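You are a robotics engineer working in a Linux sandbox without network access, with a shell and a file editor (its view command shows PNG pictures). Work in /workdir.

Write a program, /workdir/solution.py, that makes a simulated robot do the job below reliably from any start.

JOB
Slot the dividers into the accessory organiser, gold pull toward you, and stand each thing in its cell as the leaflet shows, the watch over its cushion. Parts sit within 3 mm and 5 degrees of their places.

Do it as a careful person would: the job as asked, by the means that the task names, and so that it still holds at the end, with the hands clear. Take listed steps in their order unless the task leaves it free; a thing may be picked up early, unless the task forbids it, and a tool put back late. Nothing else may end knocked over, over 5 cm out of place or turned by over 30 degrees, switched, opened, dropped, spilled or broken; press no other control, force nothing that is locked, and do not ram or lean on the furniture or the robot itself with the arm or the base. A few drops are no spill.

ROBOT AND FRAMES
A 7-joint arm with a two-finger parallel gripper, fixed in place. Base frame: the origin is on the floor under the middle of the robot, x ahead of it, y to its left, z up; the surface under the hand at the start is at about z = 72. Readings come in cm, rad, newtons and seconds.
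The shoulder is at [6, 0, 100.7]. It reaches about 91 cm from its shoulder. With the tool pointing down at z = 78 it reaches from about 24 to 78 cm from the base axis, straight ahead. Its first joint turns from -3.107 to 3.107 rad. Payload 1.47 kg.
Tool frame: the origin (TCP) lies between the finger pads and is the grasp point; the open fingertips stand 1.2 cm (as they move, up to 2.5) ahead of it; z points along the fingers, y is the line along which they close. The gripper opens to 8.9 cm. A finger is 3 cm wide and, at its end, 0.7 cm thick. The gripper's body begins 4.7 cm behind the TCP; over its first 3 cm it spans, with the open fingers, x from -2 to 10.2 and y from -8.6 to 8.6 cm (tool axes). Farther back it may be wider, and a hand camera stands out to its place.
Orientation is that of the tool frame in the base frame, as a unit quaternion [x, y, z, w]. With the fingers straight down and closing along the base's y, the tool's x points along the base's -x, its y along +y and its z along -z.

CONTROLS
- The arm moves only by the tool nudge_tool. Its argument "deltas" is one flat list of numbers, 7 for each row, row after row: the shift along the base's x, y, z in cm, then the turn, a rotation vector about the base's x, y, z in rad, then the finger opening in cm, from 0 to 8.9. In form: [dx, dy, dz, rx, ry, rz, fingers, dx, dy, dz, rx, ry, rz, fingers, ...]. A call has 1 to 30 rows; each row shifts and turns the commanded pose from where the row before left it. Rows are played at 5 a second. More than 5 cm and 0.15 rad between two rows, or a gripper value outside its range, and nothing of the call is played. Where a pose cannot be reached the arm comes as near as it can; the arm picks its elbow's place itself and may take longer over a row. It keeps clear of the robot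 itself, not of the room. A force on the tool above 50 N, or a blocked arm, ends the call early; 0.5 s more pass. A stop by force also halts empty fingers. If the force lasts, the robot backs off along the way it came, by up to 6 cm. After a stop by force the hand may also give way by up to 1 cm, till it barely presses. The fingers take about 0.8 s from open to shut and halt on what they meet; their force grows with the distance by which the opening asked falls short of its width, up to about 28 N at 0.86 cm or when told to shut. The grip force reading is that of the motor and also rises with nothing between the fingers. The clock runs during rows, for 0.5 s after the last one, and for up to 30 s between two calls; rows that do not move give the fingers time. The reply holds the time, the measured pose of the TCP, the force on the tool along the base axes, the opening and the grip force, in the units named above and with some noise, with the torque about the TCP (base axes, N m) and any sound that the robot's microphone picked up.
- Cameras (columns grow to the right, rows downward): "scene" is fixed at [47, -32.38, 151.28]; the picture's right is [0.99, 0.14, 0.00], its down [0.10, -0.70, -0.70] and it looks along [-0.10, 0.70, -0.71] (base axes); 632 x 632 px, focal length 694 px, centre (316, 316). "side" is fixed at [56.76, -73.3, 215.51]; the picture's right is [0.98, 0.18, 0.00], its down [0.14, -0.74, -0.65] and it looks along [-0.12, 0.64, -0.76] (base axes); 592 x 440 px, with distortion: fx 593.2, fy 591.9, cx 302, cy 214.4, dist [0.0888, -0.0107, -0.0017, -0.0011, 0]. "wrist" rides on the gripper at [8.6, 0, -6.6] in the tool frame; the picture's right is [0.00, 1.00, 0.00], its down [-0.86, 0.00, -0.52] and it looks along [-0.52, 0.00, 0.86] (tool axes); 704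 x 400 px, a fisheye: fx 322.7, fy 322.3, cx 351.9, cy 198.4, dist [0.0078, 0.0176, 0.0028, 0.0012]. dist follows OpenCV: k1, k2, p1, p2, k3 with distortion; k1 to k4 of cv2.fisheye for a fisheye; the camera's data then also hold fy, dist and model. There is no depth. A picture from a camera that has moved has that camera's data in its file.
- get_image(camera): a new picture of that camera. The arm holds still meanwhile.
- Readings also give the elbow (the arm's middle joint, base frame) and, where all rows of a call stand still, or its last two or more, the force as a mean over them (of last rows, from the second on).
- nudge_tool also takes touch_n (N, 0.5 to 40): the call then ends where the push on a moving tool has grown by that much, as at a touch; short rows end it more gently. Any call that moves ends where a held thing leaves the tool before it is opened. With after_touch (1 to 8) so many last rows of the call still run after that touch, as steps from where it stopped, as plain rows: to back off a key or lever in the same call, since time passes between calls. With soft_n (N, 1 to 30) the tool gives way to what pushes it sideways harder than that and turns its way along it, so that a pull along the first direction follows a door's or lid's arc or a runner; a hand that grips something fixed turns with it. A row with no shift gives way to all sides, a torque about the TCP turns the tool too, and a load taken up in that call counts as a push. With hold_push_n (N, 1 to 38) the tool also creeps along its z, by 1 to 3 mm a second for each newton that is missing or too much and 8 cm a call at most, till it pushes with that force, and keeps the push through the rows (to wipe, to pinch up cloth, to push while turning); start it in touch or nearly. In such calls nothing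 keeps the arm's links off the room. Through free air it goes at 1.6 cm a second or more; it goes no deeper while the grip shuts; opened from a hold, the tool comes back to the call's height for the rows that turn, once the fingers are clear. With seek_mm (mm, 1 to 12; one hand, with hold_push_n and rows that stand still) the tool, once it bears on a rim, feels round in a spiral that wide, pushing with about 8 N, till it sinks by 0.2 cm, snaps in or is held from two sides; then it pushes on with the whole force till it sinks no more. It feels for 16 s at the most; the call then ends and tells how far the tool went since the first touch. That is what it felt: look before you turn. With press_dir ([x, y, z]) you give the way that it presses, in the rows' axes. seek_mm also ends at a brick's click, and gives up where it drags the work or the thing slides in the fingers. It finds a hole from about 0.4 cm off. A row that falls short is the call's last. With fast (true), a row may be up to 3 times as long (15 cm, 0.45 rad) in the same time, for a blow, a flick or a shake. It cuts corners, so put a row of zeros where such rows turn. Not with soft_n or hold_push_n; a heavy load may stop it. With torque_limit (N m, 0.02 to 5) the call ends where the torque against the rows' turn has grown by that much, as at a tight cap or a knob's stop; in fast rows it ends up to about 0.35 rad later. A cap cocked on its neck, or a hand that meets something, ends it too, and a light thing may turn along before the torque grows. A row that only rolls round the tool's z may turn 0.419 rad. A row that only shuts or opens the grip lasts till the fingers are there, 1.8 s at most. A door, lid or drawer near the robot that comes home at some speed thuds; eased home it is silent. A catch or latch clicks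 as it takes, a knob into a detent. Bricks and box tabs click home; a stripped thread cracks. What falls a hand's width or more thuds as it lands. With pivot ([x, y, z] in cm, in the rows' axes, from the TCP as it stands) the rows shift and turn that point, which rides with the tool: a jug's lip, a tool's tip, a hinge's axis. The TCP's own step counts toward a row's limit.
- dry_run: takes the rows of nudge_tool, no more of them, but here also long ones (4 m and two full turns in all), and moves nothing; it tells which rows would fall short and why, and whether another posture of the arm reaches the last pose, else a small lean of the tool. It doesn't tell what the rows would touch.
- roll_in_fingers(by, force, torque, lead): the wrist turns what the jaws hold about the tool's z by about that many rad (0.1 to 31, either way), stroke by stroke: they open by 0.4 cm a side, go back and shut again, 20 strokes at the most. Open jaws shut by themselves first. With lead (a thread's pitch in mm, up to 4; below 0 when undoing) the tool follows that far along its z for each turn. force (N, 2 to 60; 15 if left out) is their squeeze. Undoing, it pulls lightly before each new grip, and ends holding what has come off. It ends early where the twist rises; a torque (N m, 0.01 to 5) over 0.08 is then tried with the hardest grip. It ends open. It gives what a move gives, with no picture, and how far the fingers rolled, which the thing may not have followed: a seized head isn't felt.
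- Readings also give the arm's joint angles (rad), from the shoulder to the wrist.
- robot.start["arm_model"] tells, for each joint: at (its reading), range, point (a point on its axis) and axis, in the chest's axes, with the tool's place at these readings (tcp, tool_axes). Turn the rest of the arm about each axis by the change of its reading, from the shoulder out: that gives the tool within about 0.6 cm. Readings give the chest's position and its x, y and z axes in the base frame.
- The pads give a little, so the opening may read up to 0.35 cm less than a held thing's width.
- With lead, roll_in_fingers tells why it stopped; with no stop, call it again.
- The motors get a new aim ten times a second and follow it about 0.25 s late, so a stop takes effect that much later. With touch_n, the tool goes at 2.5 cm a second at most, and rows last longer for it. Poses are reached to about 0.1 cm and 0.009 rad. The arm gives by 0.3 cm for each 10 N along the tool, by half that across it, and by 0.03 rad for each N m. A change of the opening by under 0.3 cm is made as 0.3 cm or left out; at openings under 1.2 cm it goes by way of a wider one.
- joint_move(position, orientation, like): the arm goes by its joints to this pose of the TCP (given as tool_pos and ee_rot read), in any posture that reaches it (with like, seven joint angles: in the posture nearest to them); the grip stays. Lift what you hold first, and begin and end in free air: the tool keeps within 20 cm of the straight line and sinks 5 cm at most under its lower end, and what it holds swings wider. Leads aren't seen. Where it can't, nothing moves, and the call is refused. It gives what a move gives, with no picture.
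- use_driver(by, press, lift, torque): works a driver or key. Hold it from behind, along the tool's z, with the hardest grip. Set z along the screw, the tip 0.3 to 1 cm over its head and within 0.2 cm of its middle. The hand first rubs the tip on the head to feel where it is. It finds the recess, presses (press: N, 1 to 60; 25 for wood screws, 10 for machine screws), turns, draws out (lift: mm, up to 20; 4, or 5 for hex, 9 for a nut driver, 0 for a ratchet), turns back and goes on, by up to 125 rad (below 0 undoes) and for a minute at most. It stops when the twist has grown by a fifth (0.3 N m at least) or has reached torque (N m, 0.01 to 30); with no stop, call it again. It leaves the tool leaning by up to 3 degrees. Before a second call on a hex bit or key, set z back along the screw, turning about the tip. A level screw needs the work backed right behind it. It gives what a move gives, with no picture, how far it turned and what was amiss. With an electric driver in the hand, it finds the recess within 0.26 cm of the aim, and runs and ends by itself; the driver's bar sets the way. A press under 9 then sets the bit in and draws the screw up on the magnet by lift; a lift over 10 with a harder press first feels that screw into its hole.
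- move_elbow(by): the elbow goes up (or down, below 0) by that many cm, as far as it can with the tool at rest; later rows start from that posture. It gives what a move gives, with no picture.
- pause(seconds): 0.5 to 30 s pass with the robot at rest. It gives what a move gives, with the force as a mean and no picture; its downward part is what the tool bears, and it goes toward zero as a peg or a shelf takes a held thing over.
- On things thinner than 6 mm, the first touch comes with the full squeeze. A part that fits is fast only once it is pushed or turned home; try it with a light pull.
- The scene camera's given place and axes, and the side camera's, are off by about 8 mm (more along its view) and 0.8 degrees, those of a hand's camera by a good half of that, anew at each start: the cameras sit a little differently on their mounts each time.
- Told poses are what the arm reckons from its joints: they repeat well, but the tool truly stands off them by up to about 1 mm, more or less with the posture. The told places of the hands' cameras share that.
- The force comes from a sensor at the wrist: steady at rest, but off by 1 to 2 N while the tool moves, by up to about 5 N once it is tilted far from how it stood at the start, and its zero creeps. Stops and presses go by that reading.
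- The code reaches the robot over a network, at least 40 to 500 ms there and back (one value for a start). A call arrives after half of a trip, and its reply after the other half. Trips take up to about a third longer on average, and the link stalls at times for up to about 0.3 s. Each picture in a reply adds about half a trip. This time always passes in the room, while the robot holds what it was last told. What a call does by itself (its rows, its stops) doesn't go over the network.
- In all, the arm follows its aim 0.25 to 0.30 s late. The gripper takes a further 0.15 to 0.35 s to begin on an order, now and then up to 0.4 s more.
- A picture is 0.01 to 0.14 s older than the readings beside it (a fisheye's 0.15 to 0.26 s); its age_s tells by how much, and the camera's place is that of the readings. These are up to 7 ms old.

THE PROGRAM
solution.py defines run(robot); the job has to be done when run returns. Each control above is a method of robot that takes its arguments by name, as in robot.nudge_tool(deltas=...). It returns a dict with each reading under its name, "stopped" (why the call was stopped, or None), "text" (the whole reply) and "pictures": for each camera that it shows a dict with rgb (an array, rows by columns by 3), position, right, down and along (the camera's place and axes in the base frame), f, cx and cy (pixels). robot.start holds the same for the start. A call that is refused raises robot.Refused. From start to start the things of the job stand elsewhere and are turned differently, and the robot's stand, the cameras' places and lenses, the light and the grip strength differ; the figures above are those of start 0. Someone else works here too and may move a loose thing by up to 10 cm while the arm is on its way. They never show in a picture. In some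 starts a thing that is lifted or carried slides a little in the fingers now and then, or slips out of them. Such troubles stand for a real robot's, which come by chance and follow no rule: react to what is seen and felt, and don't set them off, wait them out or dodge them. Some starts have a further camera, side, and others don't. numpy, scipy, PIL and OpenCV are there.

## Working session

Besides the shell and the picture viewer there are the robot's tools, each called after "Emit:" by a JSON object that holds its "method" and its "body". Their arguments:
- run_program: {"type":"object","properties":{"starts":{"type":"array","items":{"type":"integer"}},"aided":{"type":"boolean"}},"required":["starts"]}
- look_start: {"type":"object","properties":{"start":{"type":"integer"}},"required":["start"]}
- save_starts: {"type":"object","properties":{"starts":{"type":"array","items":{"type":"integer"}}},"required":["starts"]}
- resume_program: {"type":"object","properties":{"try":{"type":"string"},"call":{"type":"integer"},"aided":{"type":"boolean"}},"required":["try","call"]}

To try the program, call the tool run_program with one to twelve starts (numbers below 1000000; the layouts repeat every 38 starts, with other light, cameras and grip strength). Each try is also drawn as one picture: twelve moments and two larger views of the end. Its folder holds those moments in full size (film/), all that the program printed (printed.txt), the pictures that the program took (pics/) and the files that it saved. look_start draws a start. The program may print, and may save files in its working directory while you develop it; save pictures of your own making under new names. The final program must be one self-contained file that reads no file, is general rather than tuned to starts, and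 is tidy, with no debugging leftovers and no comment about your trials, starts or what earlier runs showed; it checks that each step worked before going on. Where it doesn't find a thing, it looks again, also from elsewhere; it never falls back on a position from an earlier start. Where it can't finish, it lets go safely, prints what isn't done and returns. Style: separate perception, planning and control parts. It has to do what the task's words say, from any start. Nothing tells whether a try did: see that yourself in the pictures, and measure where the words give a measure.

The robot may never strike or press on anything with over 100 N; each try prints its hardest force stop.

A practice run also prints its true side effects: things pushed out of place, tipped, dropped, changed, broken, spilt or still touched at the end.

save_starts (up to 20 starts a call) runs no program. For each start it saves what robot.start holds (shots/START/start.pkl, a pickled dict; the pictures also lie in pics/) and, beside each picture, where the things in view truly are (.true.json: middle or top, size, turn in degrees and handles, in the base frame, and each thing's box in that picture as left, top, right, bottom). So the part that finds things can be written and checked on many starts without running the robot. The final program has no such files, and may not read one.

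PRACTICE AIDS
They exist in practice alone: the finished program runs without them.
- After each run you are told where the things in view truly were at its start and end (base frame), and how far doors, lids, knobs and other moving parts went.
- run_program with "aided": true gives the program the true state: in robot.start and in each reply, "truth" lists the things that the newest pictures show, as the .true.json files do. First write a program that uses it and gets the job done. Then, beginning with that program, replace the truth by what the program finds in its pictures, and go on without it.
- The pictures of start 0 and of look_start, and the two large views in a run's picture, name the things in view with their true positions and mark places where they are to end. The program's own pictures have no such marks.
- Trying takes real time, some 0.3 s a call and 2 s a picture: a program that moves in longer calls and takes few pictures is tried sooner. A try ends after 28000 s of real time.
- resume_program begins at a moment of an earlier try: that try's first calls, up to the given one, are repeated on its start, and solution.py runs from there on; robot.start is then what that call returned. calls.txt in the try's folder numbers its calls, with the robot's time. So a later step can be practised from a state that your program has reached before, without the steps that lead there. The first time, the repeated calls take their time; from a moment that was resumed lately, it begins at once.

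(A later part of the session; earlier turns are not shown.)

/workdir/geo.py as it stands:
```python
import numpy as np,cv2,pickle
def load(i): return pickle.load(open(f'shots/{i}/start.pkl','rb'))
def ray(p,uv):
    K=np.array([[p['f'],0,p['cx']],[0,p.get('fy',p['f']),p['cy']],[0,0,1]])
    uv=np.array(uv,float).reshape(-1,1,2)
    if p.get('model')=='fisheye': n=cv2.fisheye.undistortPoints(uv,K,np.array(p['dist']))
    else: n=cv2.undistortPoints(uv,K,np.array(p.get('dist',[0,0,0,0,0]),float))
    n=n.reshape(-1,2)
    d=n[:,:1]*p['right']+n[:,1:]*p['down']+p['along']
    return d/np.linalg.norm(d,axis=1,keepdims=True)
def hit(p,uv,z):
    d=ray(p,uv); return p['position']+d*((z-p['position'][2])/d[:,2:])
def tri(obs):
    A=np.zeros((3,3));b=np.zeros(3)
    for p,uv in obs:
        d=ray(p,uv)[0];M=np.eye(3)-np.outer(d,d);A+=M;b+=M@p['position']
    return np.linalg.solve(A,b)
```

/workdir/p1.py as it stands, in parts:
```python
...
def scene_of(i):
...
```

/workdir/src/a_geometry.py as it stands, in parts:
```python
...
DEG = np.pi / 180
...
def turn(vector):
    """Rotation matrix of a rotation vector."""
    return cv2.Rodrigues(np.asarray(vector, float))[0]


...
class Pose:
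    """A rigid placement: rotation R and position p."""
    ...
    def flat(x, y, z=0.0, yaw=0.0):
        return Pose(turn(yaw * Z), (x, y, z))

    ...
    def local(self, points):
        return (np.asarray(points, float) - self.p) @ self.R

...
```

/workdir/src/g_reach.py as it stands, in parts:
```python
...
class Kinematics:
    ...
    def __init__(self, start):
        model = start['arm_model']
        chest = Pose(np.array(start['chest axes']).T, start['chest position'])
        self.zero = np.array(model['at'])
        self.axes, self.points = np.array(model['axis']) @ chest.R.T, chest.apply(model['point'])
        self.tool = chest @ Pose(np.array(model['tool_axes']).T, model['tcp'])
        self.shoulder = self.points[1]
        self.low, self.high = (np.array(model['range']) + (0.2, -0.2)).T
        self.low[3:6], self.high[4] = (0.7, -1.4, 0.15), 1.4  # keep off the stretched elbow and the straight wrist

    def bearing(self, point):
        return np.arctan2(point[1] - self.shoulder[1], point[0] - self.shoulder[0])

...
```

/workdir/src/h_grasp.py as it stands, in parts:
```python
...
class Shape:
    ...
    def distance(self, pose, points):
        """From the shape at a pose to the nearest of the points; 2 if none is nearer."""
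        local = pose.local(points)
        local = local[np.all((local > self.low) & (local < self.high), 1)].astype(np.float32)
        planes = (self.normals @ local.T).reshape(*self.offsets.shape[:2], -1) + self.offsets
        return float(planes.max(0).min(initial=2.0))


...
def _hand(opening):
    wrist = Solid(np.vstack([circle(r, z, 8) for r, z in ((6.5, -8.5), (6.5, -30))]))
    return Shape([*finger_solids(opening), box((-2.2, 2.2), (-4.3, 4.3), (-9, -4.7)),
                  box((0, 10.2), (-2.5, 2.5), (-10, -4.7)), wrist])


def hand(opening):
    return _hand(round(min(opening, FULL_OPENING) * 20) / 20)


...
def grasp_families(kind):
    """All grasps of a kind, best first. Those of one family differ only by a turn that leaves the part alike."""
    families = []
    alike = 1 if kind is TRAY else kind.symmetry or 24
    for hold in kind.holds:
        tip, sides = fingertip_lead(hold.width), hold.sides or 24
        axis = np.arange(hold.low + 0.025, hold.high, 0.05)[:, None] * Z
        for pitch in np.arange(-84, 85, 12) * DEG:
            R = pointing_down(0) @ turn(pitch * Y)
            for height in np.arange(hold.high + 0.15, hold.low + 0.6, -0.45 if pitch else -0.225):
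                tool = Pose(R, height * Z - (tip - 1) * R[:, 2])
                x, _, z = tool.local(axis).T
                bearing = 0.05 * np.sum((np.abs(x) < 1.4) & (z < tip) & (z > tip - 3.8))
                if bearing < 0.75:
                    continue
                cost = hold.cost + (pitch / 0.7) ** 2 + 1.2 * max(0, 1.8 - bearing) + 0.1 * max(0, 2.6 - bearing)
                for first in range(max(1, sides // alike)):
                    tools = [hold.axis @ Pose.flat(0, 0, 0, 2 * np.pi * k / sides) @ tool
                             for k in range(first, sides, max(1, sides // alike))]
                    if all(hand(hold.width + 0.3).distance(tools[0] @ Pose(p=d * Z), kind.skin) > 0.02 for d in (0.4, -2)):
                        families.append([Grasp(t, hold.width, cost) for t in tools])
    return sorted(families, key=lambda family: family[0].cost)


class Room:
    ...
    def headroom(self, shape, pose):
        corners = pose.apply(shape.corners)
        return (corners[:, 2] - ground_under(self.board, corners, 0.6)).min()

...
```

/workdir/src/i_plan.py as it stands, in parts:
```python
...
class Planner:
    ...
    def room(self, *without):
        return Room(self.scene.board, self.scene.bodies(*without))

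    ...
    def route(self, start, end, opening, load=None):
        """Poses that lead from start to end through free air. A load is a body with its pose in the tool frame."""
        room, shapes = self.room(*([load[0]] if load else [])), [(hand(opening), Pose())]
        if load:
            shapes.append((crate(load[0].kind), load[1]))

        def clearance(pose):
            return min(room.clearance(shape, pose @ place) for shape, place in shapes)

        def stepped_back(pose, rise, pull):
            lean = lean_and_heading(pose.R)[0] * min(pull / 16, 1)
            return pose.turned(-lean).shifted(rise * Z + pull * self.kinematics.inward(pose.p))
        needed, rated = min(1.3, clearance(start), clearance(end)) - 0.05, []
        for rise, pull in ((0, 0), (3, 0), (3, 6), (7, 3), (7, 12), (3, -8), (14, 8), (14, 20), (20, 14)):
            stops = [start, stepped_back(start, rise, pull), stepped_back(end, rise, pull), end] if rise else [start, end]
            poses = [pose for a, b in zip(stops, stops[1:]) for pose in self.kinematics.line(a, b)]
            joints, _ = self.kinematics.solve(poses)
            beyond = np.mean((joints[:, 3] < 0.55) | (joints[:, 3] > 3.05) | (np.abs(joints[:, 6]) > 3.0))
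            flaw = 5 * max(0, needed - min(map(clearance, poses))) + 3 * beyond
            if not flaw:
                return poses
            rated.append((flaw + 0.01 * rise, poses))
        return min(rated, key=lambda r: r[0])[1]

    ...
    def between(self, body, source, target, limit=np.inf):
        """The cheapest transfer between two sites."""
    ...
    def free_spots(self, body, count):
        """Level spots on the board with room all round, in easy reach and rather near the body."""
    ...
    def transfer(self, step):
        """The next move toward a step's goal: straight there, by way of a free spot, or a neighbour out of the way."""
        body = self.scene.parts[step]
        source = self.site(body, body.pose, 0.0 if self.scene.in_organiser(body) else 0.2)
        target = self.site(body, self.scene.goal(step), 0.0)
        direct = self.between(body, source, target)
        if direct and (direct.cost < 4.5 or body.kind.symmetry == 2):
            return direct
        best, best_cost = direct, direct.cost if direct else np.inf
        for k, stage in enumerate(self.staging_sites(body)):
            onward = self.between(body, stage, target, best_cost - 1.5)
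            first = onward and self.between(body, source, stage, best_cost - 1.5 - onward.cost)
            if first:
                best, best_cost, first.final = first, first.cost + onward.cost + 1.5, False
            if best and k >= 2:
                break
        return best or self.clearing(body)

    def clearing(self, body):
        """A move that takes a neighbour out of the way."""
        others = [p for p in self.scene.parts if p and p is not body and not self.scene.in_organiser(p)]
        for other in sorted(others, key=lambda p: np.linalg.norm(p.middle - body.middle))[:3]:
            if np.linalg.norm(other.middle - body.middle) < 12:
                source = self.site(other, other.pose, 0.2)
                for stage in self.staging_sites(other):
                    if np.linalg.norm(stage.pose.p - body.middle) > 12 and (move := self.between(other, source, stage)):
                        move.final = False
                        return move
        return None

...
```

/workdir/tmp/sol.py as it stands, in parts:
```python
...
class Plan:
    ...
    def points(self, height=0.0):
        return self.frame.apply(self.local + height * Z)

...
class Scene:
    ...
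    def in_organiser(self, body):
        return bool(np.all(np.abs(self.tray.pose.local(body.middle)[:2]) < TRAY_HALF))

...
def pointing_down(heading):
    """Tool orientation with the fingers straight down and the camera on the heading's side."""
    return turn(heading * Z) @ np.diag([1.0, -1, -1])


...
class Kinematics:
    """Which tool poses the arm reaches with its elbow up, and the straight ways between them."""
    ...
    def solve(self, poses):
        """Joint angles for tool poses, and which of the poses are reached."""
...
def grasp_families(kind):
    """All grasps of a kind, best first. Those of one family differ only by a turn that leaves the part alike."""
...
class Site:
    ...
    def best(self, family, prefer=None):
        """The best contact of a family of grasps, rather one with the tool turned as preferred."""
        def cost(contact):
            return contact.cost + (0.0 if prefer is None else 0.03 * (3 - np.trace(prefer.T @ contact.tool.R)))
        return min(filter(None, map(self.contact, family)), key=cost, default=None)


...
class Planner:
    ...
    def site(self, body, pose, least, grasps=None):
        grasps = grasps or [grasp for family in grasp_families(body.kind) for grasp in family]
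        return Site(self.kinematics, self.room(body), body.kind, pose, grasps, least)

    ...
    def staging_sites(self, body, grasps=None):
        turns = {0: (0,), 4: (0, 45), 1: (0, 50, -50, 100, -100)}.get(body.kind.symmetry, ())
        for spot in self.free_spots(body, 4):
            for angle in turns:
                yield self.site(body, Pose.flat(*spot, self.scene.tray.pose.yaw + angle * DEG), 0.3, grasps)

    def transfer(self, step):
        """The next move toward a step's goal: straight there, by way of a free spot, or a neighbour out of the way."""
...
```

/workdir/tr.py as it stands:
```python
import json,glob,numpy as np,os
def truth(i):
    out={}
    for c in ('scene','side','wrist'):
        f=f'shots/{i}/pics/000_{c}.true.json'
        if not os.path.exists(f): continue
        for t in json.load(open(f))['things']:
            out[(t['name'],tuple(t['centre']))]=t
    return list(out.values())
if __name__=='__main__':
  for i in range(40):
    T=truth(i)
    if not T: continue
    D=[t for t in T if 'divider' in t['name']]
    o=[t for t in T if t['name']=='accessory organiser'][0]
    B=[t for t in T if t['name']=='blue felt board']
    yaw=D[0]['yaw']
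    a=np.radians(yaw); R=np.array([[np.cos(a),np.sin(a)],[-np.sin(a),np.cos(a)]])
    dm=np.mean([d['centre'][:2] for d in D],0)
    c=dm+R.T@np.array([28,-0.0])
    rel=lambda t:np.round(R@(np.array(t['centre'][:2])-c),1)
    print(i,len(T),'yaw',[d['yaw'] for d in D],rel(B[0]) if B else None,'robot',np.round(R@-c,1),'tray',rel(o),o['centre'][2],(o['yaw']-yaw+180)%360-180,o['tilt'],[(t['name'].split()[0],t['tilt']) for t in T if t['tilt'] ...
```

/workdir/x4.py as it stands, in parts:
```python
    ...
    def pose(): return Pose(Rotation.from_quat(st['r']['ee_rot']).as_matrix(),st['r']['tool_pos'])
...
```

View /workdir/start0/pics/000_scene.png

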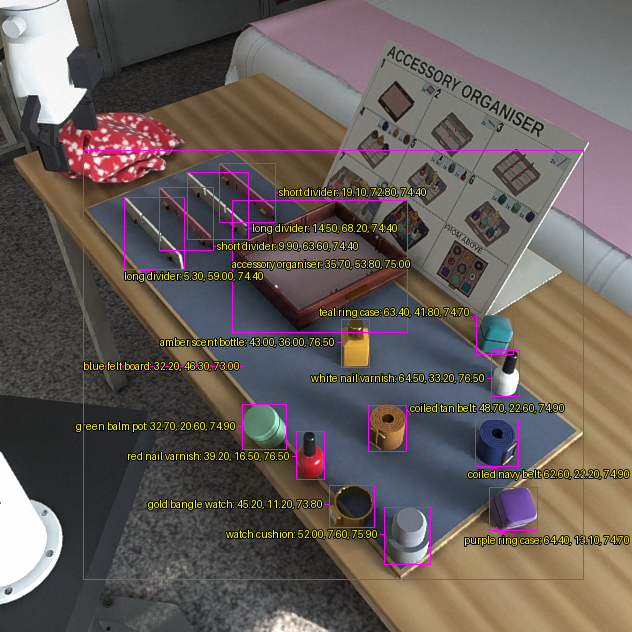

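```bash
cd /workdir && (OMP_NUM_THREADS=1 OPENBLAS_NUM_THREADS=1 nohup python3 p1.py "range(0,19)" > tmp/p1a.txt 2>&1 &) ; sleep 3; (OMP_NUM_THREADS=1 OPENBLAS_NUM_THREADS=1 nohup python3 p1.py "range(19,38)" > tmp/p1b.txt 2>&1 &) ; sleep 420; cat tmp/p1a.txt tmp/p1b.txt
```

```text
0: turn lift 0.5 n 21 c 0.0 [-3.  1.] | 0.0 | 0.0 | 0.0 | 0.3 | 1.4 | 0.6 | 1.4 | 0.0 | 0.2 | 0.0 | 1.2 | 1.1 | 2.5 | 0.7 18
1: turn lift 0.5 n 39 c 0.0 [-2.  1.] | 0.0 | 0.0 | 0.0 | 0.0 | 1.4 | 0.6 | 1.4 | 0.0 | 0.2 | 0.0 | 1.0 | 0.6 | 1.4 | 0.7 18
2: turn lift 0.5 n 3 c 0.0 [-2.  1.] | 0.0 | 0.0 | 0.0 | 0.0 | 1.4 | 0.6 | 2.3 | 0.0 | 0.2 | 0.0 | 1.0 | 0.6 | 1.5 | 0.7 17
3: turn lift 0.5 n 16 c 0.0 [0. 1.] | 0.0 | 0.0 | 0.0 | 0.3 | 1.4 | 0.6 | 1.4 | 0.3 | 0.2 | 0.0 | 1.0 | 0.6 | 1.0 | 0.7 18
4: turn lift 0.5 n 16 c 0.0 [0. 1.] | 0.0 | 0.0 | 0.0 | 0.3 | 1.4 | NONE scent bottle [18. 23.  1.] | 1.4 | 0.0 | 0.2 | 0.0 | 1.2 | 0.6 | 1.0 | 0.7 18
5: turn lift 0.5 n 33 c 0.0 [-1.  4.] | 0.0 | 0.3 | 0.0 | 4.1 | 1.4 | 0.6 | 1.4 | 0.0 | 0.2 | 0.0 | 2.5 | 0.6 | 1.1 | 0.7 16
6: turn lift 0.5 n 5 c 0.0 [-1.  1.] | 0.0 | 0.0 | 0.0 | 0.0 | 1.5 | 0.6 | S 0.8 1.4 | 0.0 | 0.2 | 0.0 | 1.0 | 0.8 | 1.0 | 0.7 19
7: turn lift 0.5 n 23 c 0.0 [ 0. -3.] | 0.0 | 0.0 | 0.0 | 0.3 | 1.4 | 0.6 | 2.5 | 0.0 | 0.2 | 0.0 | 1.0 | 0.6 | NONE teal ring case [33. 20.  1.] | 0.7 17
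8: turn lift 0.5 n 21 c 0.0 [-2. -3.] | 0.0 | 0.0 | 0.0 | 0.0 | 1.4 | 0.6 | 1.4 | NONE red varnish [27. 23.  1.] | 0.3 | 0.0 | 1.0 | 0.6 | 1.0 | 0.7 19
9: turn lift 0.5 n 19 c 0.0 [-2.  1.] | 0.0 | 0.0 | 0.0 | 0.0 | 1.4 | 0.6 | 1.4 | 0.0 | 0.2 | 0.0 | 1.0 | 0.6 | 1.0 | 0.7 17
10: turn lift 0.5 n 20 c 0.0 [-1.  1.] | 0.0 | 0.0 | 0.0 | 0.0 | 1.4 | 0.6 | 2.3 | 0.0 | 0.2 | 0.0 | 1.0 | 0.6 | 1.1 | 0.7 17
11: turn lift 0.5 n 15 c 0.0 [0. 1.] | 0.0 | 0.0 | 0.0 | 0.0 | 1.6 | NONE scent bottle [33. 23.  1.] | 2.9 | 0.0 | 0.2 | 0.0 | 1.0 | 2.1 | 1.0 | 0.7 18
12: turn lift 0.5 n 16 c 0.0 [-1.  1.] | 0.0 | 0.0 | 0.0 | 0.3 | 1.6 | 0.6 | 1.4 | 0.0 | 0.9 | 0.0 | 1.0 | 0.6 | 1.0 | 0.7 18
13: turn lift 0.5 n 21 c 0.0 [-2.  1.] | 0.0 | 0.0 | 0.0 | 0.0 | 1.4 | 0.6 | S 0.8 1.4 | 0.0 | 0.2 | 0.0 | 1.0 | 0.6 | 1.0 | 0.7 23
14: turn lift 0.5 n 3 c 0.0 [-2.  1.] | 0.0 | 0.0 | 0.0 | 0.0 | 1.4 | 0.6 | 1.4 | 0.0 | 0.3 | NONE white varnish [50.  3.  1.] | 1.1 | 0.6 | 1.0 | 0.7 19
15: turn lift 0.5 n 31 c 0.0 [-2.  1.] | 0.0 | 0.6 | 0.0 | 4.1 | 2.7 | 0.6 | 1.4 | 0.0 | 0.2 | 0.0 | 1.0 | 0.6 | 1.0 | 0.7 17
16: turn lift 0.5 n 31 c 0.0 [0. 0.] | 0.0 | 0.0 | 0.0 | 0.0 | 1.6 | 0.6 | 2.3 | 0.0 | 0.3 | 0.0 | 1.2 | 0.6 | 1.0 | 0.7 17
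17: turn lift 0.5 n 24 c 0.0 [0. 1.] | 0.0 | 0.0 | 0.0 | 0.0 | 1.6 | 0.6 | S 0.0 1.4 | 0.0 | 0.2 | 0.0 | 1.5 | 0.6 | 1.0 | 0.7 21
18: turn lift 0.5 n 3 c 0.0 [-3.  1.] | 0.0 | 0.0 | 0.0 | 0.0 | 1.4 | CLEAR 0.0 NONE scent bottle [49. -5.  1.] | 1.4 | 0.0 | 0.2 | 0.0 | 1.0 | 0.6 | 1.0 | 0.7 21
19: turn lift 0.5 n 16 c 0.0 [0. 1.] | 0.0 | 0.0 | 0.0 | 2.8 | 1.5 | 2.4 | 1.4 | 0.3 | 0.2 | CLEAR 0.0 NONE white varnish [51.  2.  1.] | 1.0 | 0.6 | 4.3 | 0.7 27
20: turn lift 0.5 n 15 c 0.0 [-1.  1.] | 0.0 | 0.0 | 0.0 | 0.0 | 1.4 | 0.6 | 4.3 | 0.0 | 0.2 | 0.0 | 1.0 | 0.6 | 1.0 | 0.7 18
21: turn lift 0.5 n 6 c 0.0 [-2.  1.] | 0.0 | 0.0 | 0.0 | 0.3 | 1.5 | 0.6 | S 0.0 1.4 | 0.0 | 0.2 | 0.0 | 1.0 | 0.6 | 3.1 | 0.7 20
22: turn lift 0.5 n 18 c 0.0 [0. 1.] | 0.0 | 0.0 | 0.0 | 0.0 | 1.4 | 0.6 | 1.4 | 0.0 | 0.4 | 0.0 | 1.1 | 0.6 | 1.0 | 0.7 16
23: turn lift 0.5 n 25 c 0.0 [-2.  1.] | 0.0 | 0.0 | 0.0 | 0.3 | 2.9 | 0.6 | 1.4 | 0.0 | 0.2 | 0.0 | 1.0 | 0.6 | 4.3 | NONE watch [32. 25.  0.] 18
24: turn lift 0.5 n 16 c 0.0 [-2.  1.] | 0.0 | 0.0 | 0.0 | 0.0 | 1.4 | 0.6 | 1.4 | 0.0 | 0.2 | 0.0 | 1.0 | 0.6 | 1.4 | 0.7 17
25: turn lift 0.5 n 3 c 0.0 [-1.  1.] | 0.0 | 0.0 | 0.0 | 0.0 | 1.5 | 0.6 | S 0.0 1.4 | 0.0 | 0.2 | 0.0 | 1.0 | 0.6 | 1.5 | 0.7 19
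26: turn lift 0.5 n 19 c 0.0 [-2.  1.] | 0.0 | 0.0 | 0.0 | 0.0 | 1.4 | 0.6 | 1.4 | 0.1 | 0.2 | 0.0 | 1.0 | 0.6 | 1.0 | 0.7 17
27: turn lift 0.5 n 19 c 0.0 [0. 1.] | 0.0 | 0.0 | 0.0 | 0.0 | 1.4 | 0.6 | 1.6 | 0.0 | 0.3 | 0.0 | 1.0 | 0.6 | 1.0 | 1.1 16
28: turn lift 0.5 n 5 c 0.0 [-2.  1.] | 0.0 | 0.6 | 0.0 | NONE short divider [-28.  10.   2.] | 2.3 | 0.6 | 2.3 | 0.0 | 0.2 | 0.0 | 1.0 | 0.6 | 3.7 | 0.7 17
29: turn lift 0.5 n 5 c 0.0 [-0.  1.] | 0.0 | 0.0 | 0.0 | 0.0 | 1.4 | NONE scent bottle [19. 21.  2.] | 1.4 | 0.0 | 0.2 | 0.0 | 1.0 | 0.6 | 1.0 | 0.8 17
30: turn lift 0.5 n 19 c 0.0 [0. 1.] | 0.0 | 0.0 | 0.0 | 0.3 | 1.4 | 0.6 | 1.4 | 0.0 | 0.2 | 1.1 | 1.0 | 0.6 | 1.1 | 0.7 18
31: turn lift 0.5 n 6 c 0.0 [-2.  1.] | 0.0 | 0.0 | 0.0 | 0.0 | 1.4 | 0.6 | 1.4 | 0.0 | 0.5 | 0.0 | 1.0 | 0.6 | 1.0 | 0.7 17
32: turn lift 0.5 n 19 c 0.0 [0. 1.] | 0.0 | 0.0 | 0.0 | 0.3 | 1.4 | 0.6 | 1.4 | CLEAR 0.1 CLEAR 0.0 NONE red varnish [49. -7.  1.] | 0.2 | 0.0 | 1.4 | 0.6 | 1.0 | 0.7 36
33: turn lift 0.5 n 4 c 0.0 [0. 1.] | 0.0 | 0.0 | 0.0 | 0.0 | S 0.3 1.4 | 0.6 | S 0.0 1.4 | 0.0 | 0.2 | 0.0 | 1.0 | 0.6 | 1.0 | 0.7 24
34: turn lift 0.5 n 20 c 0.0 [0. 1.] | 0.0 | 0.0 | 0.0 | 0.0 | 2.3 | 0.6 | S 0.0 1.4 | 0.0 | 0.2 | NONE white varnish [50. -4.  1.] | 1.0 | 0.6 | 1.2 | 0.7 25
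35: turn lift 0.5 n 16 c 0.0 [-0.  1.] | 0.0 | 0.0 | 0.0 | 0.0 | 1.5 | 0.6 | 1.4 | 0.0 | 0.2 | 0.0 | 1.0 | 1.1 | 1.0 | 0.7 17
36: turn lift 0.5 n 4 c 0.0 [-3.  1.] | 0.0 | 0.6 | 0.0 | 4.1 | 1.4 | 0.6 | 2.3 | 0.0 | 0.2 | 0.3 | 1.0 | 0.6 | 1.0 | 0.7 15
37: turn lift 0.5 n 7 c 0.0 [0. 1.] | 0.0 | 0.0 | 0.0 | 0.0 | 1.4 | 0.8 | 1.4 | 1.1 | 0.3 | 0.0 | 1.0 | 0.6 | 1.0 | 0.7 17
```

```bash
cd /workdir && cat > p2.py <<'E'
from p1 import *
i,k=int(sys.argv[1]),int(sys.argv[2])
S=scene_of(i);K=Kinematics(load(i));P=Planner(K,S)
S.tray.pose=S.board.pose
b=S.parts[k];print(b.kind.name,b.pose.R,b.pose.p,S.board.pose.local(b.middle),'dist',np.linalg.norm(b.middle-K.shoulder))
src=P.site(b,b.pose,0.2)
print('reached',len(src.reached))
fam=grasp_families(b.kind)
ok=[(f,src.best(f)) for f in fam]
ok=[(f,c) for f,c in ok if c]
print('families',len(fam),'ok',len(ok))
for f,c in ok[:14]: print(round(f[0].cost,2),round(c.cost,2),'pitch',round(np.arctan2(f[0].tool.R[2,0],-f[0].tool.R[2,2])/DEG),'lean',round(np.arccos(-c.tool.R[2,2])/DEG),f[0].tool.p,c.leeway)
for st in P.staging_sites(b):
    print(S.board.pose.local(st.pose.p),len(st.reached),[ round(st.best(f).cost,2) if st.best(f) else None for f,c in ok[:14]])
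E
python3 p2.py 14 9; python3 p2.py 23 13; python3 p2.py 28 3
```

```text
white varnish [[-0.64  0.24  0.72]
 [-0.6   0.42 -0.68]
 [-0.47 -0.87 -0.12]] [66.75  8.57 73.96] [49.73  2.9   0.61] dist 69.21942464115183
reached 88
families 151 ok 6
4.39 0.32 pitch -84 lean 13 [1.46 0.   1.85] 1.1
4.39 0.32 pitch 84 lean 13 [-1.46  0.    1.85] 1.1
4.41 0.24 pitch -84 lean 13 [1.46 0.   1.4 ] 1.1
4.41 0.24 pitch 84 lean 13 [-1.46  0.    1.4 ] 1.1
4.43 0.4 pitch -84 lean 13 [1.46 0.   2.3 ] 1.1
4.43 0.4 pitch 84 lean 13 [-1.46  0.    2.3 ] 1.1
[31.5 -2.   0. ] 1804 [None, None, None, None, None, None]
[26.5  3.   0. ] 1768 [None, None, None, None, None, None]
[26.5  9.   0. ] 1647 [None, None, None, None, None, None]
[38.5 -1.   0. ] 1713 [None, None, None, None, None, None]
watch [[ 0.28 -0.96  0.  ]
 [ 0.96  0.28  0.  ]
 [ 0.    0.    1.  ]] [82.66 37.77 72.  ] [31.74 24.71  0.  ] dist 89.86576916125236
reached 0
families 488 ok 0
[27.5  2.   0. ] 126 []
[27.5  2.   0. ] 258 []
[27.5  2.   0. ] 145 []
[27.5  2.   0. ] 234 []
[27.5  2.   0. ] 274 []
[26.5  8.   0. ] 123 []
[26.5  8.   0. ] 210 []
[26.5  8.   0. ] 132 []
[26.5  8.   0. ] 194 []
[26.5  8.   0. ] 232 []
[ 16.5 -13.    0. ] 144 []
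[ 16.5 -13.    0. ] 310 []
[ 16.5 -13.    0. ] 206 []
[ 16.5 -13.    0. ] 306 []
[ 16.5 -13.    0. ] 340 []
[21.5  2.   0. ] 120 []
[21.5  2.   0. ] 260 []
[21.5  2.   0. ] 167 []
[21.5  2.   0. ] 254 []
[21.5  2.   0. ] 286 []
short divider [[ 0.71  0.71  0.  ]
 [-0.71  0.71  0.  ]
 [ 0.    0.    1.  ]] [17.9 79.1 72.9] [-27.95   9.58   1.5 ] dist 84.24123594629889
reached 49
families 255 ok 15
1.47 1.48 pitch 48 lean 48 [-1.12  0.    3.26] 1.1
1.51 1.43 pitch 48 lean 48 [-1.12  0.    3.71] 1.1
1.77 1.48 pitch 48 lean 48 [0.08 0.   3.26] 1.1
1.81 1.43 pitch 48 lean 48 [0.08 0.   3.71] 1.1
2.1 1.43 pitch 48 lean 48 [-1.12  0.    4.16] 1.1
2.26 2.97 pitch 60 lean 60 [-1.3  0.   3. ] 0.3169550895690918
2.31 2.33 pitch 60 lean 60 [-1.3   0.    3.45] 0.6770095825195312
2.4 1.43 pitch 48 lean 48 [0.08 0.   4.16] 1.1
2.56 2.35 pitch 60 lean 60 [-2.5  0.   3. ] 0.8712949752807617
2.61 2.24 pitch 60 lean 60 [-2.5   0.    3.45] 1.1
2.77 2.24 pitch 60 lean 60 [-1.3  0.   3.9] 1.0370640754699707
3.07 2.24 pitch 60 lean 60 [-2.5  0.   3.9] 1.1
3.07 2.44 pitch 60 lean 60 [-0.1  0.   3.9] 0.4827237129211426
3.35 1.1 pitch 36 lean 36 [5.32 0.   4.37] 0.44999992847442627
```

```bash
cd /workdir && cat > p3.py <<'E'
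from p1 import *
st=load(0);K=Kinematics(st)
print(np.array(st['arm_model']['range']));print(K.points,K.tool.p)
for lo in (0.7,0.5,0.3,0.1):
    K.low[3]=lo
    out=[]
    for lean in (0,12,24,36,48,60,72):
        ds=np.arange(55,95,0.25)
        P=[Pose(turn(-lean*DEG*Y)@pointing_down(0),(6+d,0,75.5)) for d in ds]
        q,ok=K.solve(P);out.append(ds[ok].max() if ok.any() else 0)
    print(lo,out)
E
python3 p3.py; grep -n "dry_run" x*.py | head; ls runs
```

```text
[[-3.05  3.05]
 [-2.02  2.06]
 [-3.05  3.05]
 [-0.05  3.16]
 [-3.05  3.05]
 [-1.66  3.11]
 [-3.05  3.05]]
[[  6.     0.01 100.7 ]
 [  6.     0.01 100.7 ]
 [  5.87  -7.14 129.12]
 [  5.83  -2.04 130.4 ]
 [  5.63  33.01 128.34]
 [  5.63  33.01 128.34]
 [  5.6   40.61 118.64]] [  5.61  40.6  103.66]
0.7 [np.float64(71.75), np.float64(76.5), np.float64(80.75), np.float64(84.0), 0, 0, 0]
0.5 [np.float64(72.25), np.float64(77.25), np.float64(81.5), np.float64(84.5), np.float64(86.5), 0, 0]
0.3 [np.float64(72.5), np.float64(77.5), np.float64(81.5), np.float64(84.75), np.float64(86.75), 0, 0]
0.1 [np.float64(72.5), np.float64(77.5), np.float64(81.5), np.float64(84.75), np.float64(86.75), 0, 0]
002_start1
005_start2
006_start2
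007_start14
008_start2
009_start0
009_start19
009_start4
009_start5
010_start1
010_start11
010_start14
010_start15
010_start21
010_start23
010_start29
010_start32
010_start7
010_start8
```

```bash
cd /workdir && python3 - <<'E'
import re
p='src/h_grasp.py';s=open(p).read()
old=s[s.index("        for pitch in np.arange(-84, 85, 12) * DEG:"):s.index("                x, _, z = tool.local(axis).T")]
new='''        for pitch, depth in [(p * DEG, d) for p in range(-84, 85, 12) for d in (1.0, 0.2) if d == 1.0 or 30 < abs(p) < 70]:
            R = pointing_down(0) @ turn(pitch * Y)
            for height in np.arange(hold.high + 0.15, hold.low + 0.6 * depth, -0.45 if pitch else -0.225):
                tool = Pose(R, height * Z - (tip - depth) * R[:, 2])
'''
s=s.replace(old,new)
s=s.replace("cost = hold.cost + (pitch / 0.7) ** 2 + 1.2 * max(0, 1.8 - bearing) + 0.1 * max(0, 2.6 - bearing)",
"cost = hold.cost + (pitch / 0.7) ** 2 + 1.2 * max(0, 1.8 - bearing) + 0.1 * max(0, 2.6 - bearing)\n                cost += 0.5 * (1 - depth)")
s=s.replace("for r, z in ((6.5, -8.5), (6.5, -30))","for r, z in ((5.0, -8.5), (6.5, -14), (6.5, -30))")
open(p,'w').write(s)
p='src/g_reach.py';s=open(p).read()
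s=s.replace("self.low[3:6], self.high[4] = (0.7, -1.4, 0.15), 1.4","self.low[3:6], self.high[4] = (0.55, -1.4, 0.05), 1.4")
open(p,'w').write(s)
p='src/i_plan.py';s=open(p).read()
s=s.replace("(joints[:, 3] < 0.55)","(joints[:, 3] < 0.45)")
s=s.replace("        return best or self.clearing(body)\n",'''        return best or self.laying_aside(body, source) or self.clearing(body)

    def laying_aside(self, body, source):
        """A move that lays a lying thing down again in the open, its top toward the robot."""
        if body.pose.tilt < 45 * DEG or self.scene.in_organiser(body):
            return None
        for spot in self.free_spots(body, 3):
            R = turn((self.kinematics.bearing(spot) + np.pi) * Z) @ turn(np.pi / 2 * Y)
            pose = Pose(R, spot + body.kind.points[:, 1].max() * Z - R @ body.kind.middle)
            if move := self.between(body, source, self.site(body, pose, 0.3)):
                move.final = False
                return move
        return None
''')
open(p,'w').write(s)
E
export OMP_NUM_THREADS=1 OPENBLAS_NUM_THREADS=1; (python3 p1.py "[4,7,8,11,14,18]" > tmp/p1a.txt 2>&1 &) ; sleep 3; python3 p1.py "[19,23,28,29,32,34]" > tmp/p1b.txt 2>&1; sleep 10; cat tmp/p1a.txt tmp/p1b.txt
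```

```text
4: turn lift 0.5 n 16 c 0.0 [0. 1.] | 0.0 | 0.0 | 0.0 | 0.3 | 1.4 | NONE scent bottle [18. 23.  1.] | 1.4 | 0.0 | 0.2 | 0.0 | 1.2 | 0.6 | 1.0 | 0.7 30
7: turn lift 0.5 n 23 c 0.0 [-0. -3.] | 0.0 | 0.0 | 0.0 | 0.3 | 1.4 | 0.6 | 2.5 | 0.0 | 0.2 | 0.0 | 1.0 | 0.6 | S 4.4 S 3.6 S 3.6 S 3.6 | 0.7 32
8: turn lift 0.5 n 21 c 0.0 [-2. -3.] | 0.0 | 0.0 | 0.0 | 0.0 | 1.4 | 0.6 | 1.4 | NONE red varnish [27. 23.  1.] | 0.3 | 0.0 | 1.0 | 0.6 | 1.0 | 0.7 29
11: turn lift 0.5 n 15 c 0.0 [-0.  1.] | 0.0 | 0.0 | 0.0 | 0.0 | 1.6 | NONE scent bottle [33. 23.  1.] | 2.3 | 0.0 | 0.2 | 0.0 | 1.0 | 2.1 | 1.0 | 0.7 24
14: turn lift 0.5 n 3 c 0.0 [-2.  1.] | 0.0 | 0.0 | 0.0 | 0.0 | 1.4 | 0.6 | 1.4 | 0.0 | 0.3 | S 4.7 S 4.2 S 4.2 S 4.2 | 1.1 | 0.6 | 1.0 | 0.7 44
18: turn lift 0.5 n 3 c 0.0 [-3.  1.] | 0.0 | 0.0 | 0.0 | 0.0 | 1.4 | S 5.9 0.6 | 1.4 | 0.0 | 0.2 | 0.0 | 1.0 | 0.6 | 1.0 | 0.7 24
19: turn lift 0.5 n 16 c 0.0 [0. 1.] | 0.0 | 0.0 | 0.0 | 1.2 | 1.5 | 1.8 | 1.4 | 0.0 | 0.2 | S 4.7 S 4.2 S 4.2 S 4.2 | 1.0 | 0.6 | 4.3 | 0.7 46
23: turn lift 0.5 n 25 c 0.0 [-2.  1.] | 0.0 | 0.0 | 0.0 | 0.3 | 2.3 | 0.6 | 1.4 | 0.0 | 0.2 | 0.0 | 1.0 | 0.6 | 4.3 | NONE watch [32. 25.  0.] 26
28: turn lift 0.5 n 5 c 0.0 [-2.  1.] | 0.0 | 0.3 | 0.0 | 4.1 | 1.4 | 0.6 | 2.3 | 0.0 | 0.2 | 0.0 | 1.0 | 0.6 | 3.7 | 0.7 23
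29: turn lift 0.5 n 5 c 0.0 [-0.  1.] | 0.0 | 0.0 | 0.0 | 0.0 | 1.4 | S 4.6 S 4.4 S 4.4 S 4.4 | 1.4 | 0.0 | 0.2 | 0.0 | 1.0 | 0.6 | 1.0 | 0.8 29
32: turn lift 0.5 n 19 c 0.0 [0. 1.] | 0.0 | 0.0 | 0.0 | 0.3 | 1.4 | 0.6 | 1.4 | S 6.3 0.0 | 0.2 | 0.0 | 1.4 | 0.7 | 1.0 | 0.7 30
34: turn lift 0.5 n 20 c 0.0 [0. 1.] | 0.0 | 0.0 | 0.0 | 0.0 | 2.3 | 0.6 | S 0.0 1.4 | 0.0 | 0.2 | S 6.7 0.0 | 1.0 | 0.6 | 1.2 | 0.7 36
```

```bash
cd /workdir && cat > p2.py <<'E'
from p1 import *
i,k=int(sys.argv[1]),int(sys.argv[2])
S=scene_of(i);K=Kinematics(load(i));P=Planner(K,S)
S.tray.pose=S.board.pose
b=S.parts[k]
if len(sys.argv)>3:
    m=P.transfer(k);b.pose=m.target.pose
print(b.kind.name,'axis',b.pose.R[:,2]@S.board.pose.R,S.board.pose.local(b.middle),'dist',np.linalg.norm((b.middle-K.shoulder)[:2]),'robot',S.board.pose.local(K.shoulder))
src=P.site(b,b.pose,0.2)
print('reached',len(src.reached))
fam=grasp_families(b.kind)
ok=[(f,src.best(f)) for f in fam]
ok=[(f,c) for f,c in ok if c]
print('families',len(fam),'ok',len(ok))
for f,c in ok[:10]: print(round(f[0].cost,2),round(c.cost,2),'pitch',round(np.arctan2(f[0].tool.R[2,0],-f[0].tool.R[2,2])/DEG),'lean',round(np.arccos(-c.tool.R[2,2])/DEG),f[0].tool.p,c.leeway)
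for st in list(P.staging_sites(b))[:4]:
    print(S.board.pose.local(st.pose.p),len(st.reached),[ round(st.best(f).cost,2) if st.best(f) else (None if st.reached&set(f) else 'far') for f,c in ok[:10]])
E
export OMP_NUM_THREADS=1 OPENBLAS_NUM_THREADS=1; python3 p2.py 14 9 a; python3 p2.py 7 12 a;python3 p2.py 4 5;python3 p2.py 8 7;python3 p2.py 11 5; python3 p2.py 23 13
```

```text
white varnish axis [-0.45 -0.89  0.  ] [31.5  -2.    1.72] dist 49.50700655367809 robot [  9.26 -46.23  27.81]
reached 335
families 197 ok 15
3.22 0.49 pitch -72 lean 18 [1.4  0.   2.15] 1.1
3.24 0.49 pitch -72 lean 18 [1.4 0.  1.7] 1.1
3.26 0.49 pitch -72 lean 18 [1.4 0.  2.6] 1.1
3.37 0.49 pitch -72 lean 18 [1.4  0.   3.05] 1.1
3.95 0.49 pitch -72 lean 18 [1.4 0.  3.5] 1.1
4.39 0.02 pitch -84 lean 6 [1.53 0.   6.16] 1.1
4.39 0.02 pitch -84 lean 6 [1.53 0.   5.71] 1.1
4.39 0.02 pitch -84 lean 6 [1.46 0.   1.85] 1.1
4.41 0.02 pitch -84 lean 6 [1.46 0.   1.4 ] 1.1
4.43 0.02 pitch -84 lean 6 [1.53 0.   6.61] 1.1
[31.5 -2.   0. ] 2365 ['far', 'far', 'far', 'far', 'far', 'far', 'far', 'far', 'far', 'far']
[26.5  2.   0. ] 2323 ['far', 'far', 'far', 'far', 'far', 'far', 'far', 'far', 'far', 'far']
[25.5  8.   0. ] 2127 ['far', 'far', 'far', 'far', 'far', 'far', 'far', 'far', 'far', 'far']
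[38.5 -1.   0. ] 2212 ['far', 'far', 'far', 'far', 'far', 'far', 'far', 'far', 'far', 'far']
teal ring case axis [-0.35 -0.94  0.  ] [35.5 -3.   2. ] dist 46.12397162209633 robot [ 19.23 -46.16  27.81]
reached 8
families 169 ok 8
4.39 0.02 pitch -84 lean 6 [1.41 0.   3.05] 1.1
4.39 0.02 pitch -84 lean 6 [1.41 0.   2.6 ] 1.1
4.39 0.02 pitch -84 lean 6 [1.41 0.   2.15] 1.1
4.39 0.02 pitch -84 lean 6 [1.41 0.   1.7 ] 1.1
4.43 0.02 pitch -84 lean 6 [1.41 0.   1.25] 1.1
4.43 0.02 pitch -84 lean 6 [1.41 0.   3.5 ] 1.1
4.6 0.02 pitch -84 lean 6 [1.41 0.   3.95] 1.1
5.18 0.02 pitch -84 lean 6 [1.41 0.   4.4 ] 1.1
[35.5 -3.   0. ] 359 ['far', 'far', 'far', 'far', 'far', 'far', 'far', 'far']
[35.5 -3.   0. ] 369 ['far', 'far', 'far', 'far', 'far', 'far', 'far', 'far']
[29.5 -6.   0. ] 349 ['far', 'far', 'far', 'far', 'far', 'far', 'far', 'far']
[29.5 -6.   0. ] 334 ['far', 'far', 'far', 'far', 'far', 'far', 'far', 'far']
scent bottle axis [-0.19  0.98 -0.05] [18.36 22.98  1.09] dist 69.14653684639899 robot [ 19.22 -46.16  27.81]
reached 1
families 183 ok 1
4.43 0.05 pitch 84 lean 9 [-1.43  0.    1.2 ] 1.1
[32.5 -5.   0. ] 382 ['far']
[32.5 -5.   0. ] 386 ['far']
[ 18.5 -12.    0. ] 379 ['far']
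[ 18.5 -12.    0. ] 317 ['far']
red varnish axis [-0.04  0.99 -0.13] [27.25 22.64  0.63] dist 63.31266704207137 robot [ 14.92 -39.46  27.81]
reached 32
families 197 ok 2
4.39 0.45 pitch 84 lean 14 [-1.46  0.    1.85] 1.1
4.41 0.37 pitch 84 lean 14 [-1.46  0.    1.4 ] 1.1
[27.5 13.   0. ] 2220 ['far', 'far']
[19.5  4.   0. ] 2477 ['far', 'far']
[25.5  7.   0. ] 2426 ['far', 'far']
[40.5 -6.   0. ] 2508 ['far', 'far']
scent bottle axis [ 0.27  0.96 -0.01] [32.77 22.66  1.  ] dist 70.73451753752153 robot [  0.44 -40.26  27.8 ]
reached 0
families 183 ok 0
[32.5  8.   0. ] 262 []
[32.5  8.   0. ] 309 []
[38.5  9.   0. ] 246 []
[38.5  9.   0. ] 288 []
watch axis [0. 0. 1.] [31.74 24.71  0.  ] dist 85.45768816755749 robot [  4.24 -56.2   27.8 ]
reached 10
families 622 ok 0
[27.5  2.   0. ] 143 []
[27.5  2.   0. ] 328 []
[27.5  2.   0. ] 164 []
[27.5  2.   0. ] 289 []
```

```bash
cd /workdir && python3 - <<'E'
p='src/h_grasp.py';s=open(p).read()
s=s.replace("for p in range(-84, 85, 12) for d in (1.0, 0.2) if d == 1.0 or 30 < abs(p) < 70]:","for p in range(-120, 121, 12) for d in (1.0, 0.2)\n                             if d == 1.0 or 30 < abs(p) < 70]:")
s=s.replace("cost = hold.cost + (pitch / 0.7) ** 2 + 1.2 * max(0, 1.8 - bearing) + 0.1 * max(0, 2.6 - bearing)\n                cost += 0.5 * (1 - depth)",
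"cost = (hold.cost + min(abs(pitch) / 0.5, 2) + 0.5 * (1 - depth)\n                        + 1.2 * max(0, 1.8 - bearing) + 0.1 * max(0, 2.6 - bearing))")
open(p,'w').write(s)
p='src/i_plan.py';s=open(p).read()
old=s[s.index("    def laying_aside"):s.index("    def clearing")]
new='''    def laying_aside(self, body, source):
        """A move that lays a lying thing down again in the open, so that it can be stood up from there."""
        if body.pose.tilt < 45 * DEG:
            return None
        for spot in self.free_spots(body, 3):
            upright = self.site(body, Pose.flat(*spot, self.kinematics.bearing(spot)), 0.3)
            for angle in (90, -90, 130, -130):
                R = turn((self.kinematics.bearing(spot) + angle * DEG) * Z) @ turn(np.pi / 2 * Y)
                lying = self.site(body, Pose(R, spot + body.kind.points[:, 1].max() * Z - R @ body.kind.middle), 0.3)
                if (move := self.between(body, source, lying)) and self.between(body, lying, upright):
                    move.final = False
                    return move
        return None

'''
s=s.replace(old,new)
open(p,'w').write(s)
E
cat >> p2.py <<'E'
if not ok:
    for g in list(src.reached)[:12]:
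        t=b.pose@g.tool;print(round(np.arccos(-t.R[2,2])/DEG),g.tool.p,'head',src.room.headroom(hand(g.width),t),hand(g.width).distance(t,src.room.points),t.R[:,0])
E
export OMP_NUM_THREADS=1 OPENBLAS_NUM_THREADS=1; (python3 p1.py "[4,7,8,11,14]" > tmp/p1a.txt 2>&1 &) ; sleep 3; python3 p1.py "[19,29,32,18]" > tmp/p1b.txt 2>&1; python3 p2.py 23 13; sleep 10; cat tmp/p1a.txt tmp/p1b.txt
```

```text
watch axis [0. 0. 1.] [31.74 24.71  0.  ] dist 85.45768816755749 robot [  4.24 -56.2   27.8 ]
reached 10
families 808 ok 0
[27.5  2.   0. ] 143 []
[27.5  2.   0. ] 328 []
[27.5  2.   0. ] 164 []
[27.5  2.   0. ] 289 []
48 [-0.41  1.52  2.01] head -3.32226667910291 1.6468710899353027 [-0.67  0.01 -0.74]
48 [-0.41  1.52  2.01] head -0.64854335948786 1.6468710899353027 [ 0.67 -0.01  0.74]
48 [-0.25  0.94  2.83] head -2.507571164189997 1.698523998260498 [-0.67  0.01 -0.74]
48 [-0.25  0.94  2.83] head 0.16615215542505268 1.698523998260498 [ 0.67 -0.01  0.74]
48 [-0.25  0.94  1.93] head -0.733847844574953 1.3974757194519043 [ 0.67 -0.01  0.74]
48 [-0.25  0.94  2.38] head -2.95757116419 1.5479998588562012 [-0.67  0.01 -0.74]
48 [-0.41  1.52  2.46] head -0.19854335948787138 1.726647138595581 [ 0.67 -0.01  0.74]
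48 [-0.25  0.94  1.93] head -3.407571164190003 1.3974757194519043 [-0.67  0.01 -0.74]
48 [-0.25  0.94  2.38] head -0.28384784457495016 1.5479998588562012 [ 0.67 -0.01  0.74]
48 [-0.41  1.52  2.46] head -2.872266679102921 1.726647138595581 [-0.67  0.01 -0.74]
4: turn lift 0.5 n 16 c 0.0 [0. 1.] | 0.0 | 0.0 | 0.0 | 0.6 | 1.4 | S 2.0 6.2 | 1.4 | 0.0 | 0.2 | 0.0 | 1.2 | 0.6 | 1.0 | 0.7 29
7: turn lift 0.5 n 23 c 0.0 [-0. -3.] | 0.0 | 0.0 | 0.0 | 0.6 | 1.4 | 0.6 | 2.8 | 0.0 | 0.2 | 0.0 | 1.0 | 0.6 | S 2.1 6.7 | 0.7 25
8: turn lift 0.5 n 21 c 0.0 [-2. -3.] | 0.0 | 0.0 | 0.0 | 0.0 | 1.4 | 0.6 | 1.4 | S 2.0 4.7 | 0.3 | 0.0 | 1.0 | 0.6 | 1.0 | 0.7 42
11: turn lift 0.5 n 15 c 0.0 [-0.  1.] | 0.0 | 0.0 | 0.0 | 0.0 | 1.6 | S 2.0 5.8 | 2.6 | 0.0 | 0.2 | 0.0 | 1.0 | 2.6 | 1.0 | 0.7 26
19: turn lift 0.5 n 16 c 0.0 [0. 1.] | 0.0 | 0.0 | 0.0 | 1.7 | 1.5 | 2.3 | 1.4 | 0.0 | 0.2 | S 2.0 4.5 | 1.0 | 0.6 | 4.7 | 0.7 34
29: turn lift 0.5 n 5 c 0.0 [0. 1.] | 0.0 | 0.0 | 0.0 | 0.0 | 1.4 | S 2.2 6.2 | 1.4 | 0.0 | 0.2 | 0.0 | 1.0 | 0.6 | 1.0 | 0.8 24
32: turn lift 0.5 n 19 c 0.0 [0. 1.] | 0.0 | 0.0 | 0.0 | 0.6 | 1.4 | 0.6 | 1.4 | S 6.1 0.0 | 0.2 | 0.0 | 1.7 | 0.7 | 1.0 | 0.7 28
18: turn lift 0.5 n 3 c 0.0 [-3.  1.] | 0.0 | 0.0 | 0.0 | 0.0 | 1.4 | S 5.7 0.6 | 1.4 | 0.0 | 0.2 | 0.0 | 1.0 | 0.6 | 1.0 | 0.7 22
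```

```bash
cd /workdir && python3 - <<'E'
p='src/h_grasp.py';s=open(p).read()
s=s.replace("for height in np.arange(hold.high + 0.15, hold.low + 0.6 * depth, -0.45 if pitch else -0.225):",
"for height in np.arange(hold.high + 0.6, hold.low + 0.6 * depth, -0.45 if pitch and hold.high > 2 else -0.225):")
open(p,'w').write(s)
p='src/i_plan.py';s=open(p).read()
old=s[s.index("        if direct and (direct.cost < 4.5"):s.index("        for k, stage in enumerate(self.staging_sites(body)):")]
new='''        best, best_cost = direct, direct.cost + direct.put.cost if direct else np.inf
        if direct and (best_cost < 4.5 or body.kind.symmetry == 2):
            return direct
'''
s=s.replace(old,new)
s=s.replace("first.cost + onward.cost + 1.5, False","first.cost + onward.cost + 1.5, False")
open(p,'w').write(s)
E
export OMP_NUM_THREADS=1 OPENBLAS_NUM_THREADS=1; (python3 p1.py "[4,7,8,11,14]" > tmp/p1a.txt 2>&1 &) ; sleep 3; python3 p1.py "[19,23,28]" > tmp/p1b.txt 2>&1; python3 p1.py "[0]" v; sleep 60; cat tmp/p1a.txt tmp/p1b.txt
```

```text
long divider [(1.1, 2.6, 0, np.float64(0.0)), (1.1, 2.6, 0, np.float64(0.0))] [0.   0.   3.08] 2.5 2
long divider [(1.1, 2.6, 0, np.float64(0.0)), (1.1, 2.6, 0, np.float64(0.0))] [0.   0.   3.08] 2.5 2
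short divider [(1.1, 2.6, 0, np.float64(0.0)), (1.1, 2.6, 0, np.float64(0.0))] [0.   0.   3.08] 2.5 2
short divider [(1.1, 2.6, 12, np.float64(0.09)), (1.09, 2.6, 12, np.float64(0.09))] [0.31 0.   3.27] 2.5 2
tan belt [(1.1, 7.0, 0, np.float64(0.0)), (0.1, 5.0, 0, np.float64(1.27))] [0.   0.   4.57] 2.32 2
scent bottle [(1.1, 6.0, 0, np.float64(0.0)), (0.35, 4.5, 0, np.float64(0.57))] [0.   0.   4.29] 2.44 2
navy belt [(1.1, 7.0, 0, np.float64(0.0)), (0.1, 5.0, 0, np.float64(1.27))] [0.   0.   4.57] 2.32 2
red varnish [(1.1, 3.7, 0, np.float64(0.0)), (1.06, 3.7, 0, np.float64(0.0))] [0.   0.   7.09] 2.54 2
watch cushion [(1.1, 6.0, 0, np.float64(0.0)), (0.94, 6.0, 0, np.float64(0.02))] [0.   0.   6.04] 2.44 2
white varnish [(1.1, 3.7, 0, np.float64(0.0)), (1.06, 3.7, 0, np.float64(0.0))] [0.   0.   7.09] 2.54 2
purple ring case [(1.1, 6.2, 18, np.float64(0.21)), (0.25, 4.7, 0, np.float64(0.85))] [0.   0.   4.77] 2.42 2
balm pot [(1.1, 6.9, 8, np.float64(0.04)), (0.54, 6.9, 12, np.float64(0.23))] [-0.   -0.28  5.6 ] 2.33 2
teal ring case [(1.1, 6.2, 17, np.float64(0.18)), (0.18, 4.7, 24, np.float64(1.41))] [0.   0.58 5.1 ] 2.42 2
watch [(1.1, 7.05, 0, np.float64(0.0)), (1.0, 7.05, 0, np.float64(0.0))] [0.   0.   2.81] 2.31 2
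0: turn lift 0.5 n 21 c 0.0 [-3.  1.] | 0.0 | 0.0 | 0.0 | 0.6 | 1.4 | 0.6 | 1.4 | 0.0 | 0.2 | 0.0 | 1.2 | 1.4 | 3.0 | 0.7 28
4: turn lift 0.5 n 16 c 0.0 [0. 1.] | 0.0 | 0.0 | 0.0 | 0.6 | 1.4 | S 2.0 S 4.3 0.6 | 1.4 | 0.0 | 0.2 | 0.0 | 1.2 | 0.6 | 1.0 | 0.7 40
7: turn lift 0.5 n 23 c 0.0 [-0. -3.] | 0.0 | 0.0 | 0.0 | 0.6 | 1.4 | 0.6 | 2.8 | 0.0 | 0.2 | 0.0 | 1.0 | 0.6 | S 2.1 S 4.3 1.0 | 0.7 26
8: turn lift 0.5 n 21 c 0.0 [-2. -3.] | 0.0 | 0.0 | 0.0 | 0.0 | 1.4 | 0.6 | 1.4 | S 2.0 4.7 | 0.3 | 0.0 | 1.0 | 0.6 | 1.0 | 0.7 45
11: turn lift 0.5 n 15 c 0.0 [0. 1.] | 0.0 | 0.0 | 0.0 | 0.0 | 1.6 | S 2.0 S 4.5 0.6 | 2.6 | 0.0 | 0.2 | 0.0 | 1.0 | 2.6 | 1.0 | 0.7 29
14: turn lift 0.5 n 3 c 0.0 [-2.  1.] | 0.0 | 0.0 | 0.0 | 0.0 | 1.4 | 0.6 | 1.4 | 0.0 | 0.3 | S 2.0 4.5 | 1.1 | 0.6 | 1.0 | 0.7 41
19: turn lift 0.5 n 16 c 0.0 [0. 1.] | 0.0 | 0.0 | 0.0 | 1.7 | 1.5 | 2.3 | 1.4 | 0.0 | 0.2 | S 2.0 4.5 | 1.0 | 0.6 | S 2.9 1.0 | 0.7 48
23: turn lift 0.5 n 25 c 0.0 [-2.  1.] | 0.0 | 0.0 | 0.0 | 0.6 | 2.6 | 0.6 | 1.4 | 0.0 | 0.2 | 0.0 | 1.0 | 0.6 | S 2.9 1.0 | S 5.8 0.7 24
28: turn lift 0.5 n 5 c 0.0 [-2.  1.] | 0.0 | 0.6 | 0.0 | 4.6 | 1.4 | 0.6 | 2.6 | 0.0 | 0.2 | 0.0 | 1.0 | 0.6 | S 1.3 1.0 | 0.7 23
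```

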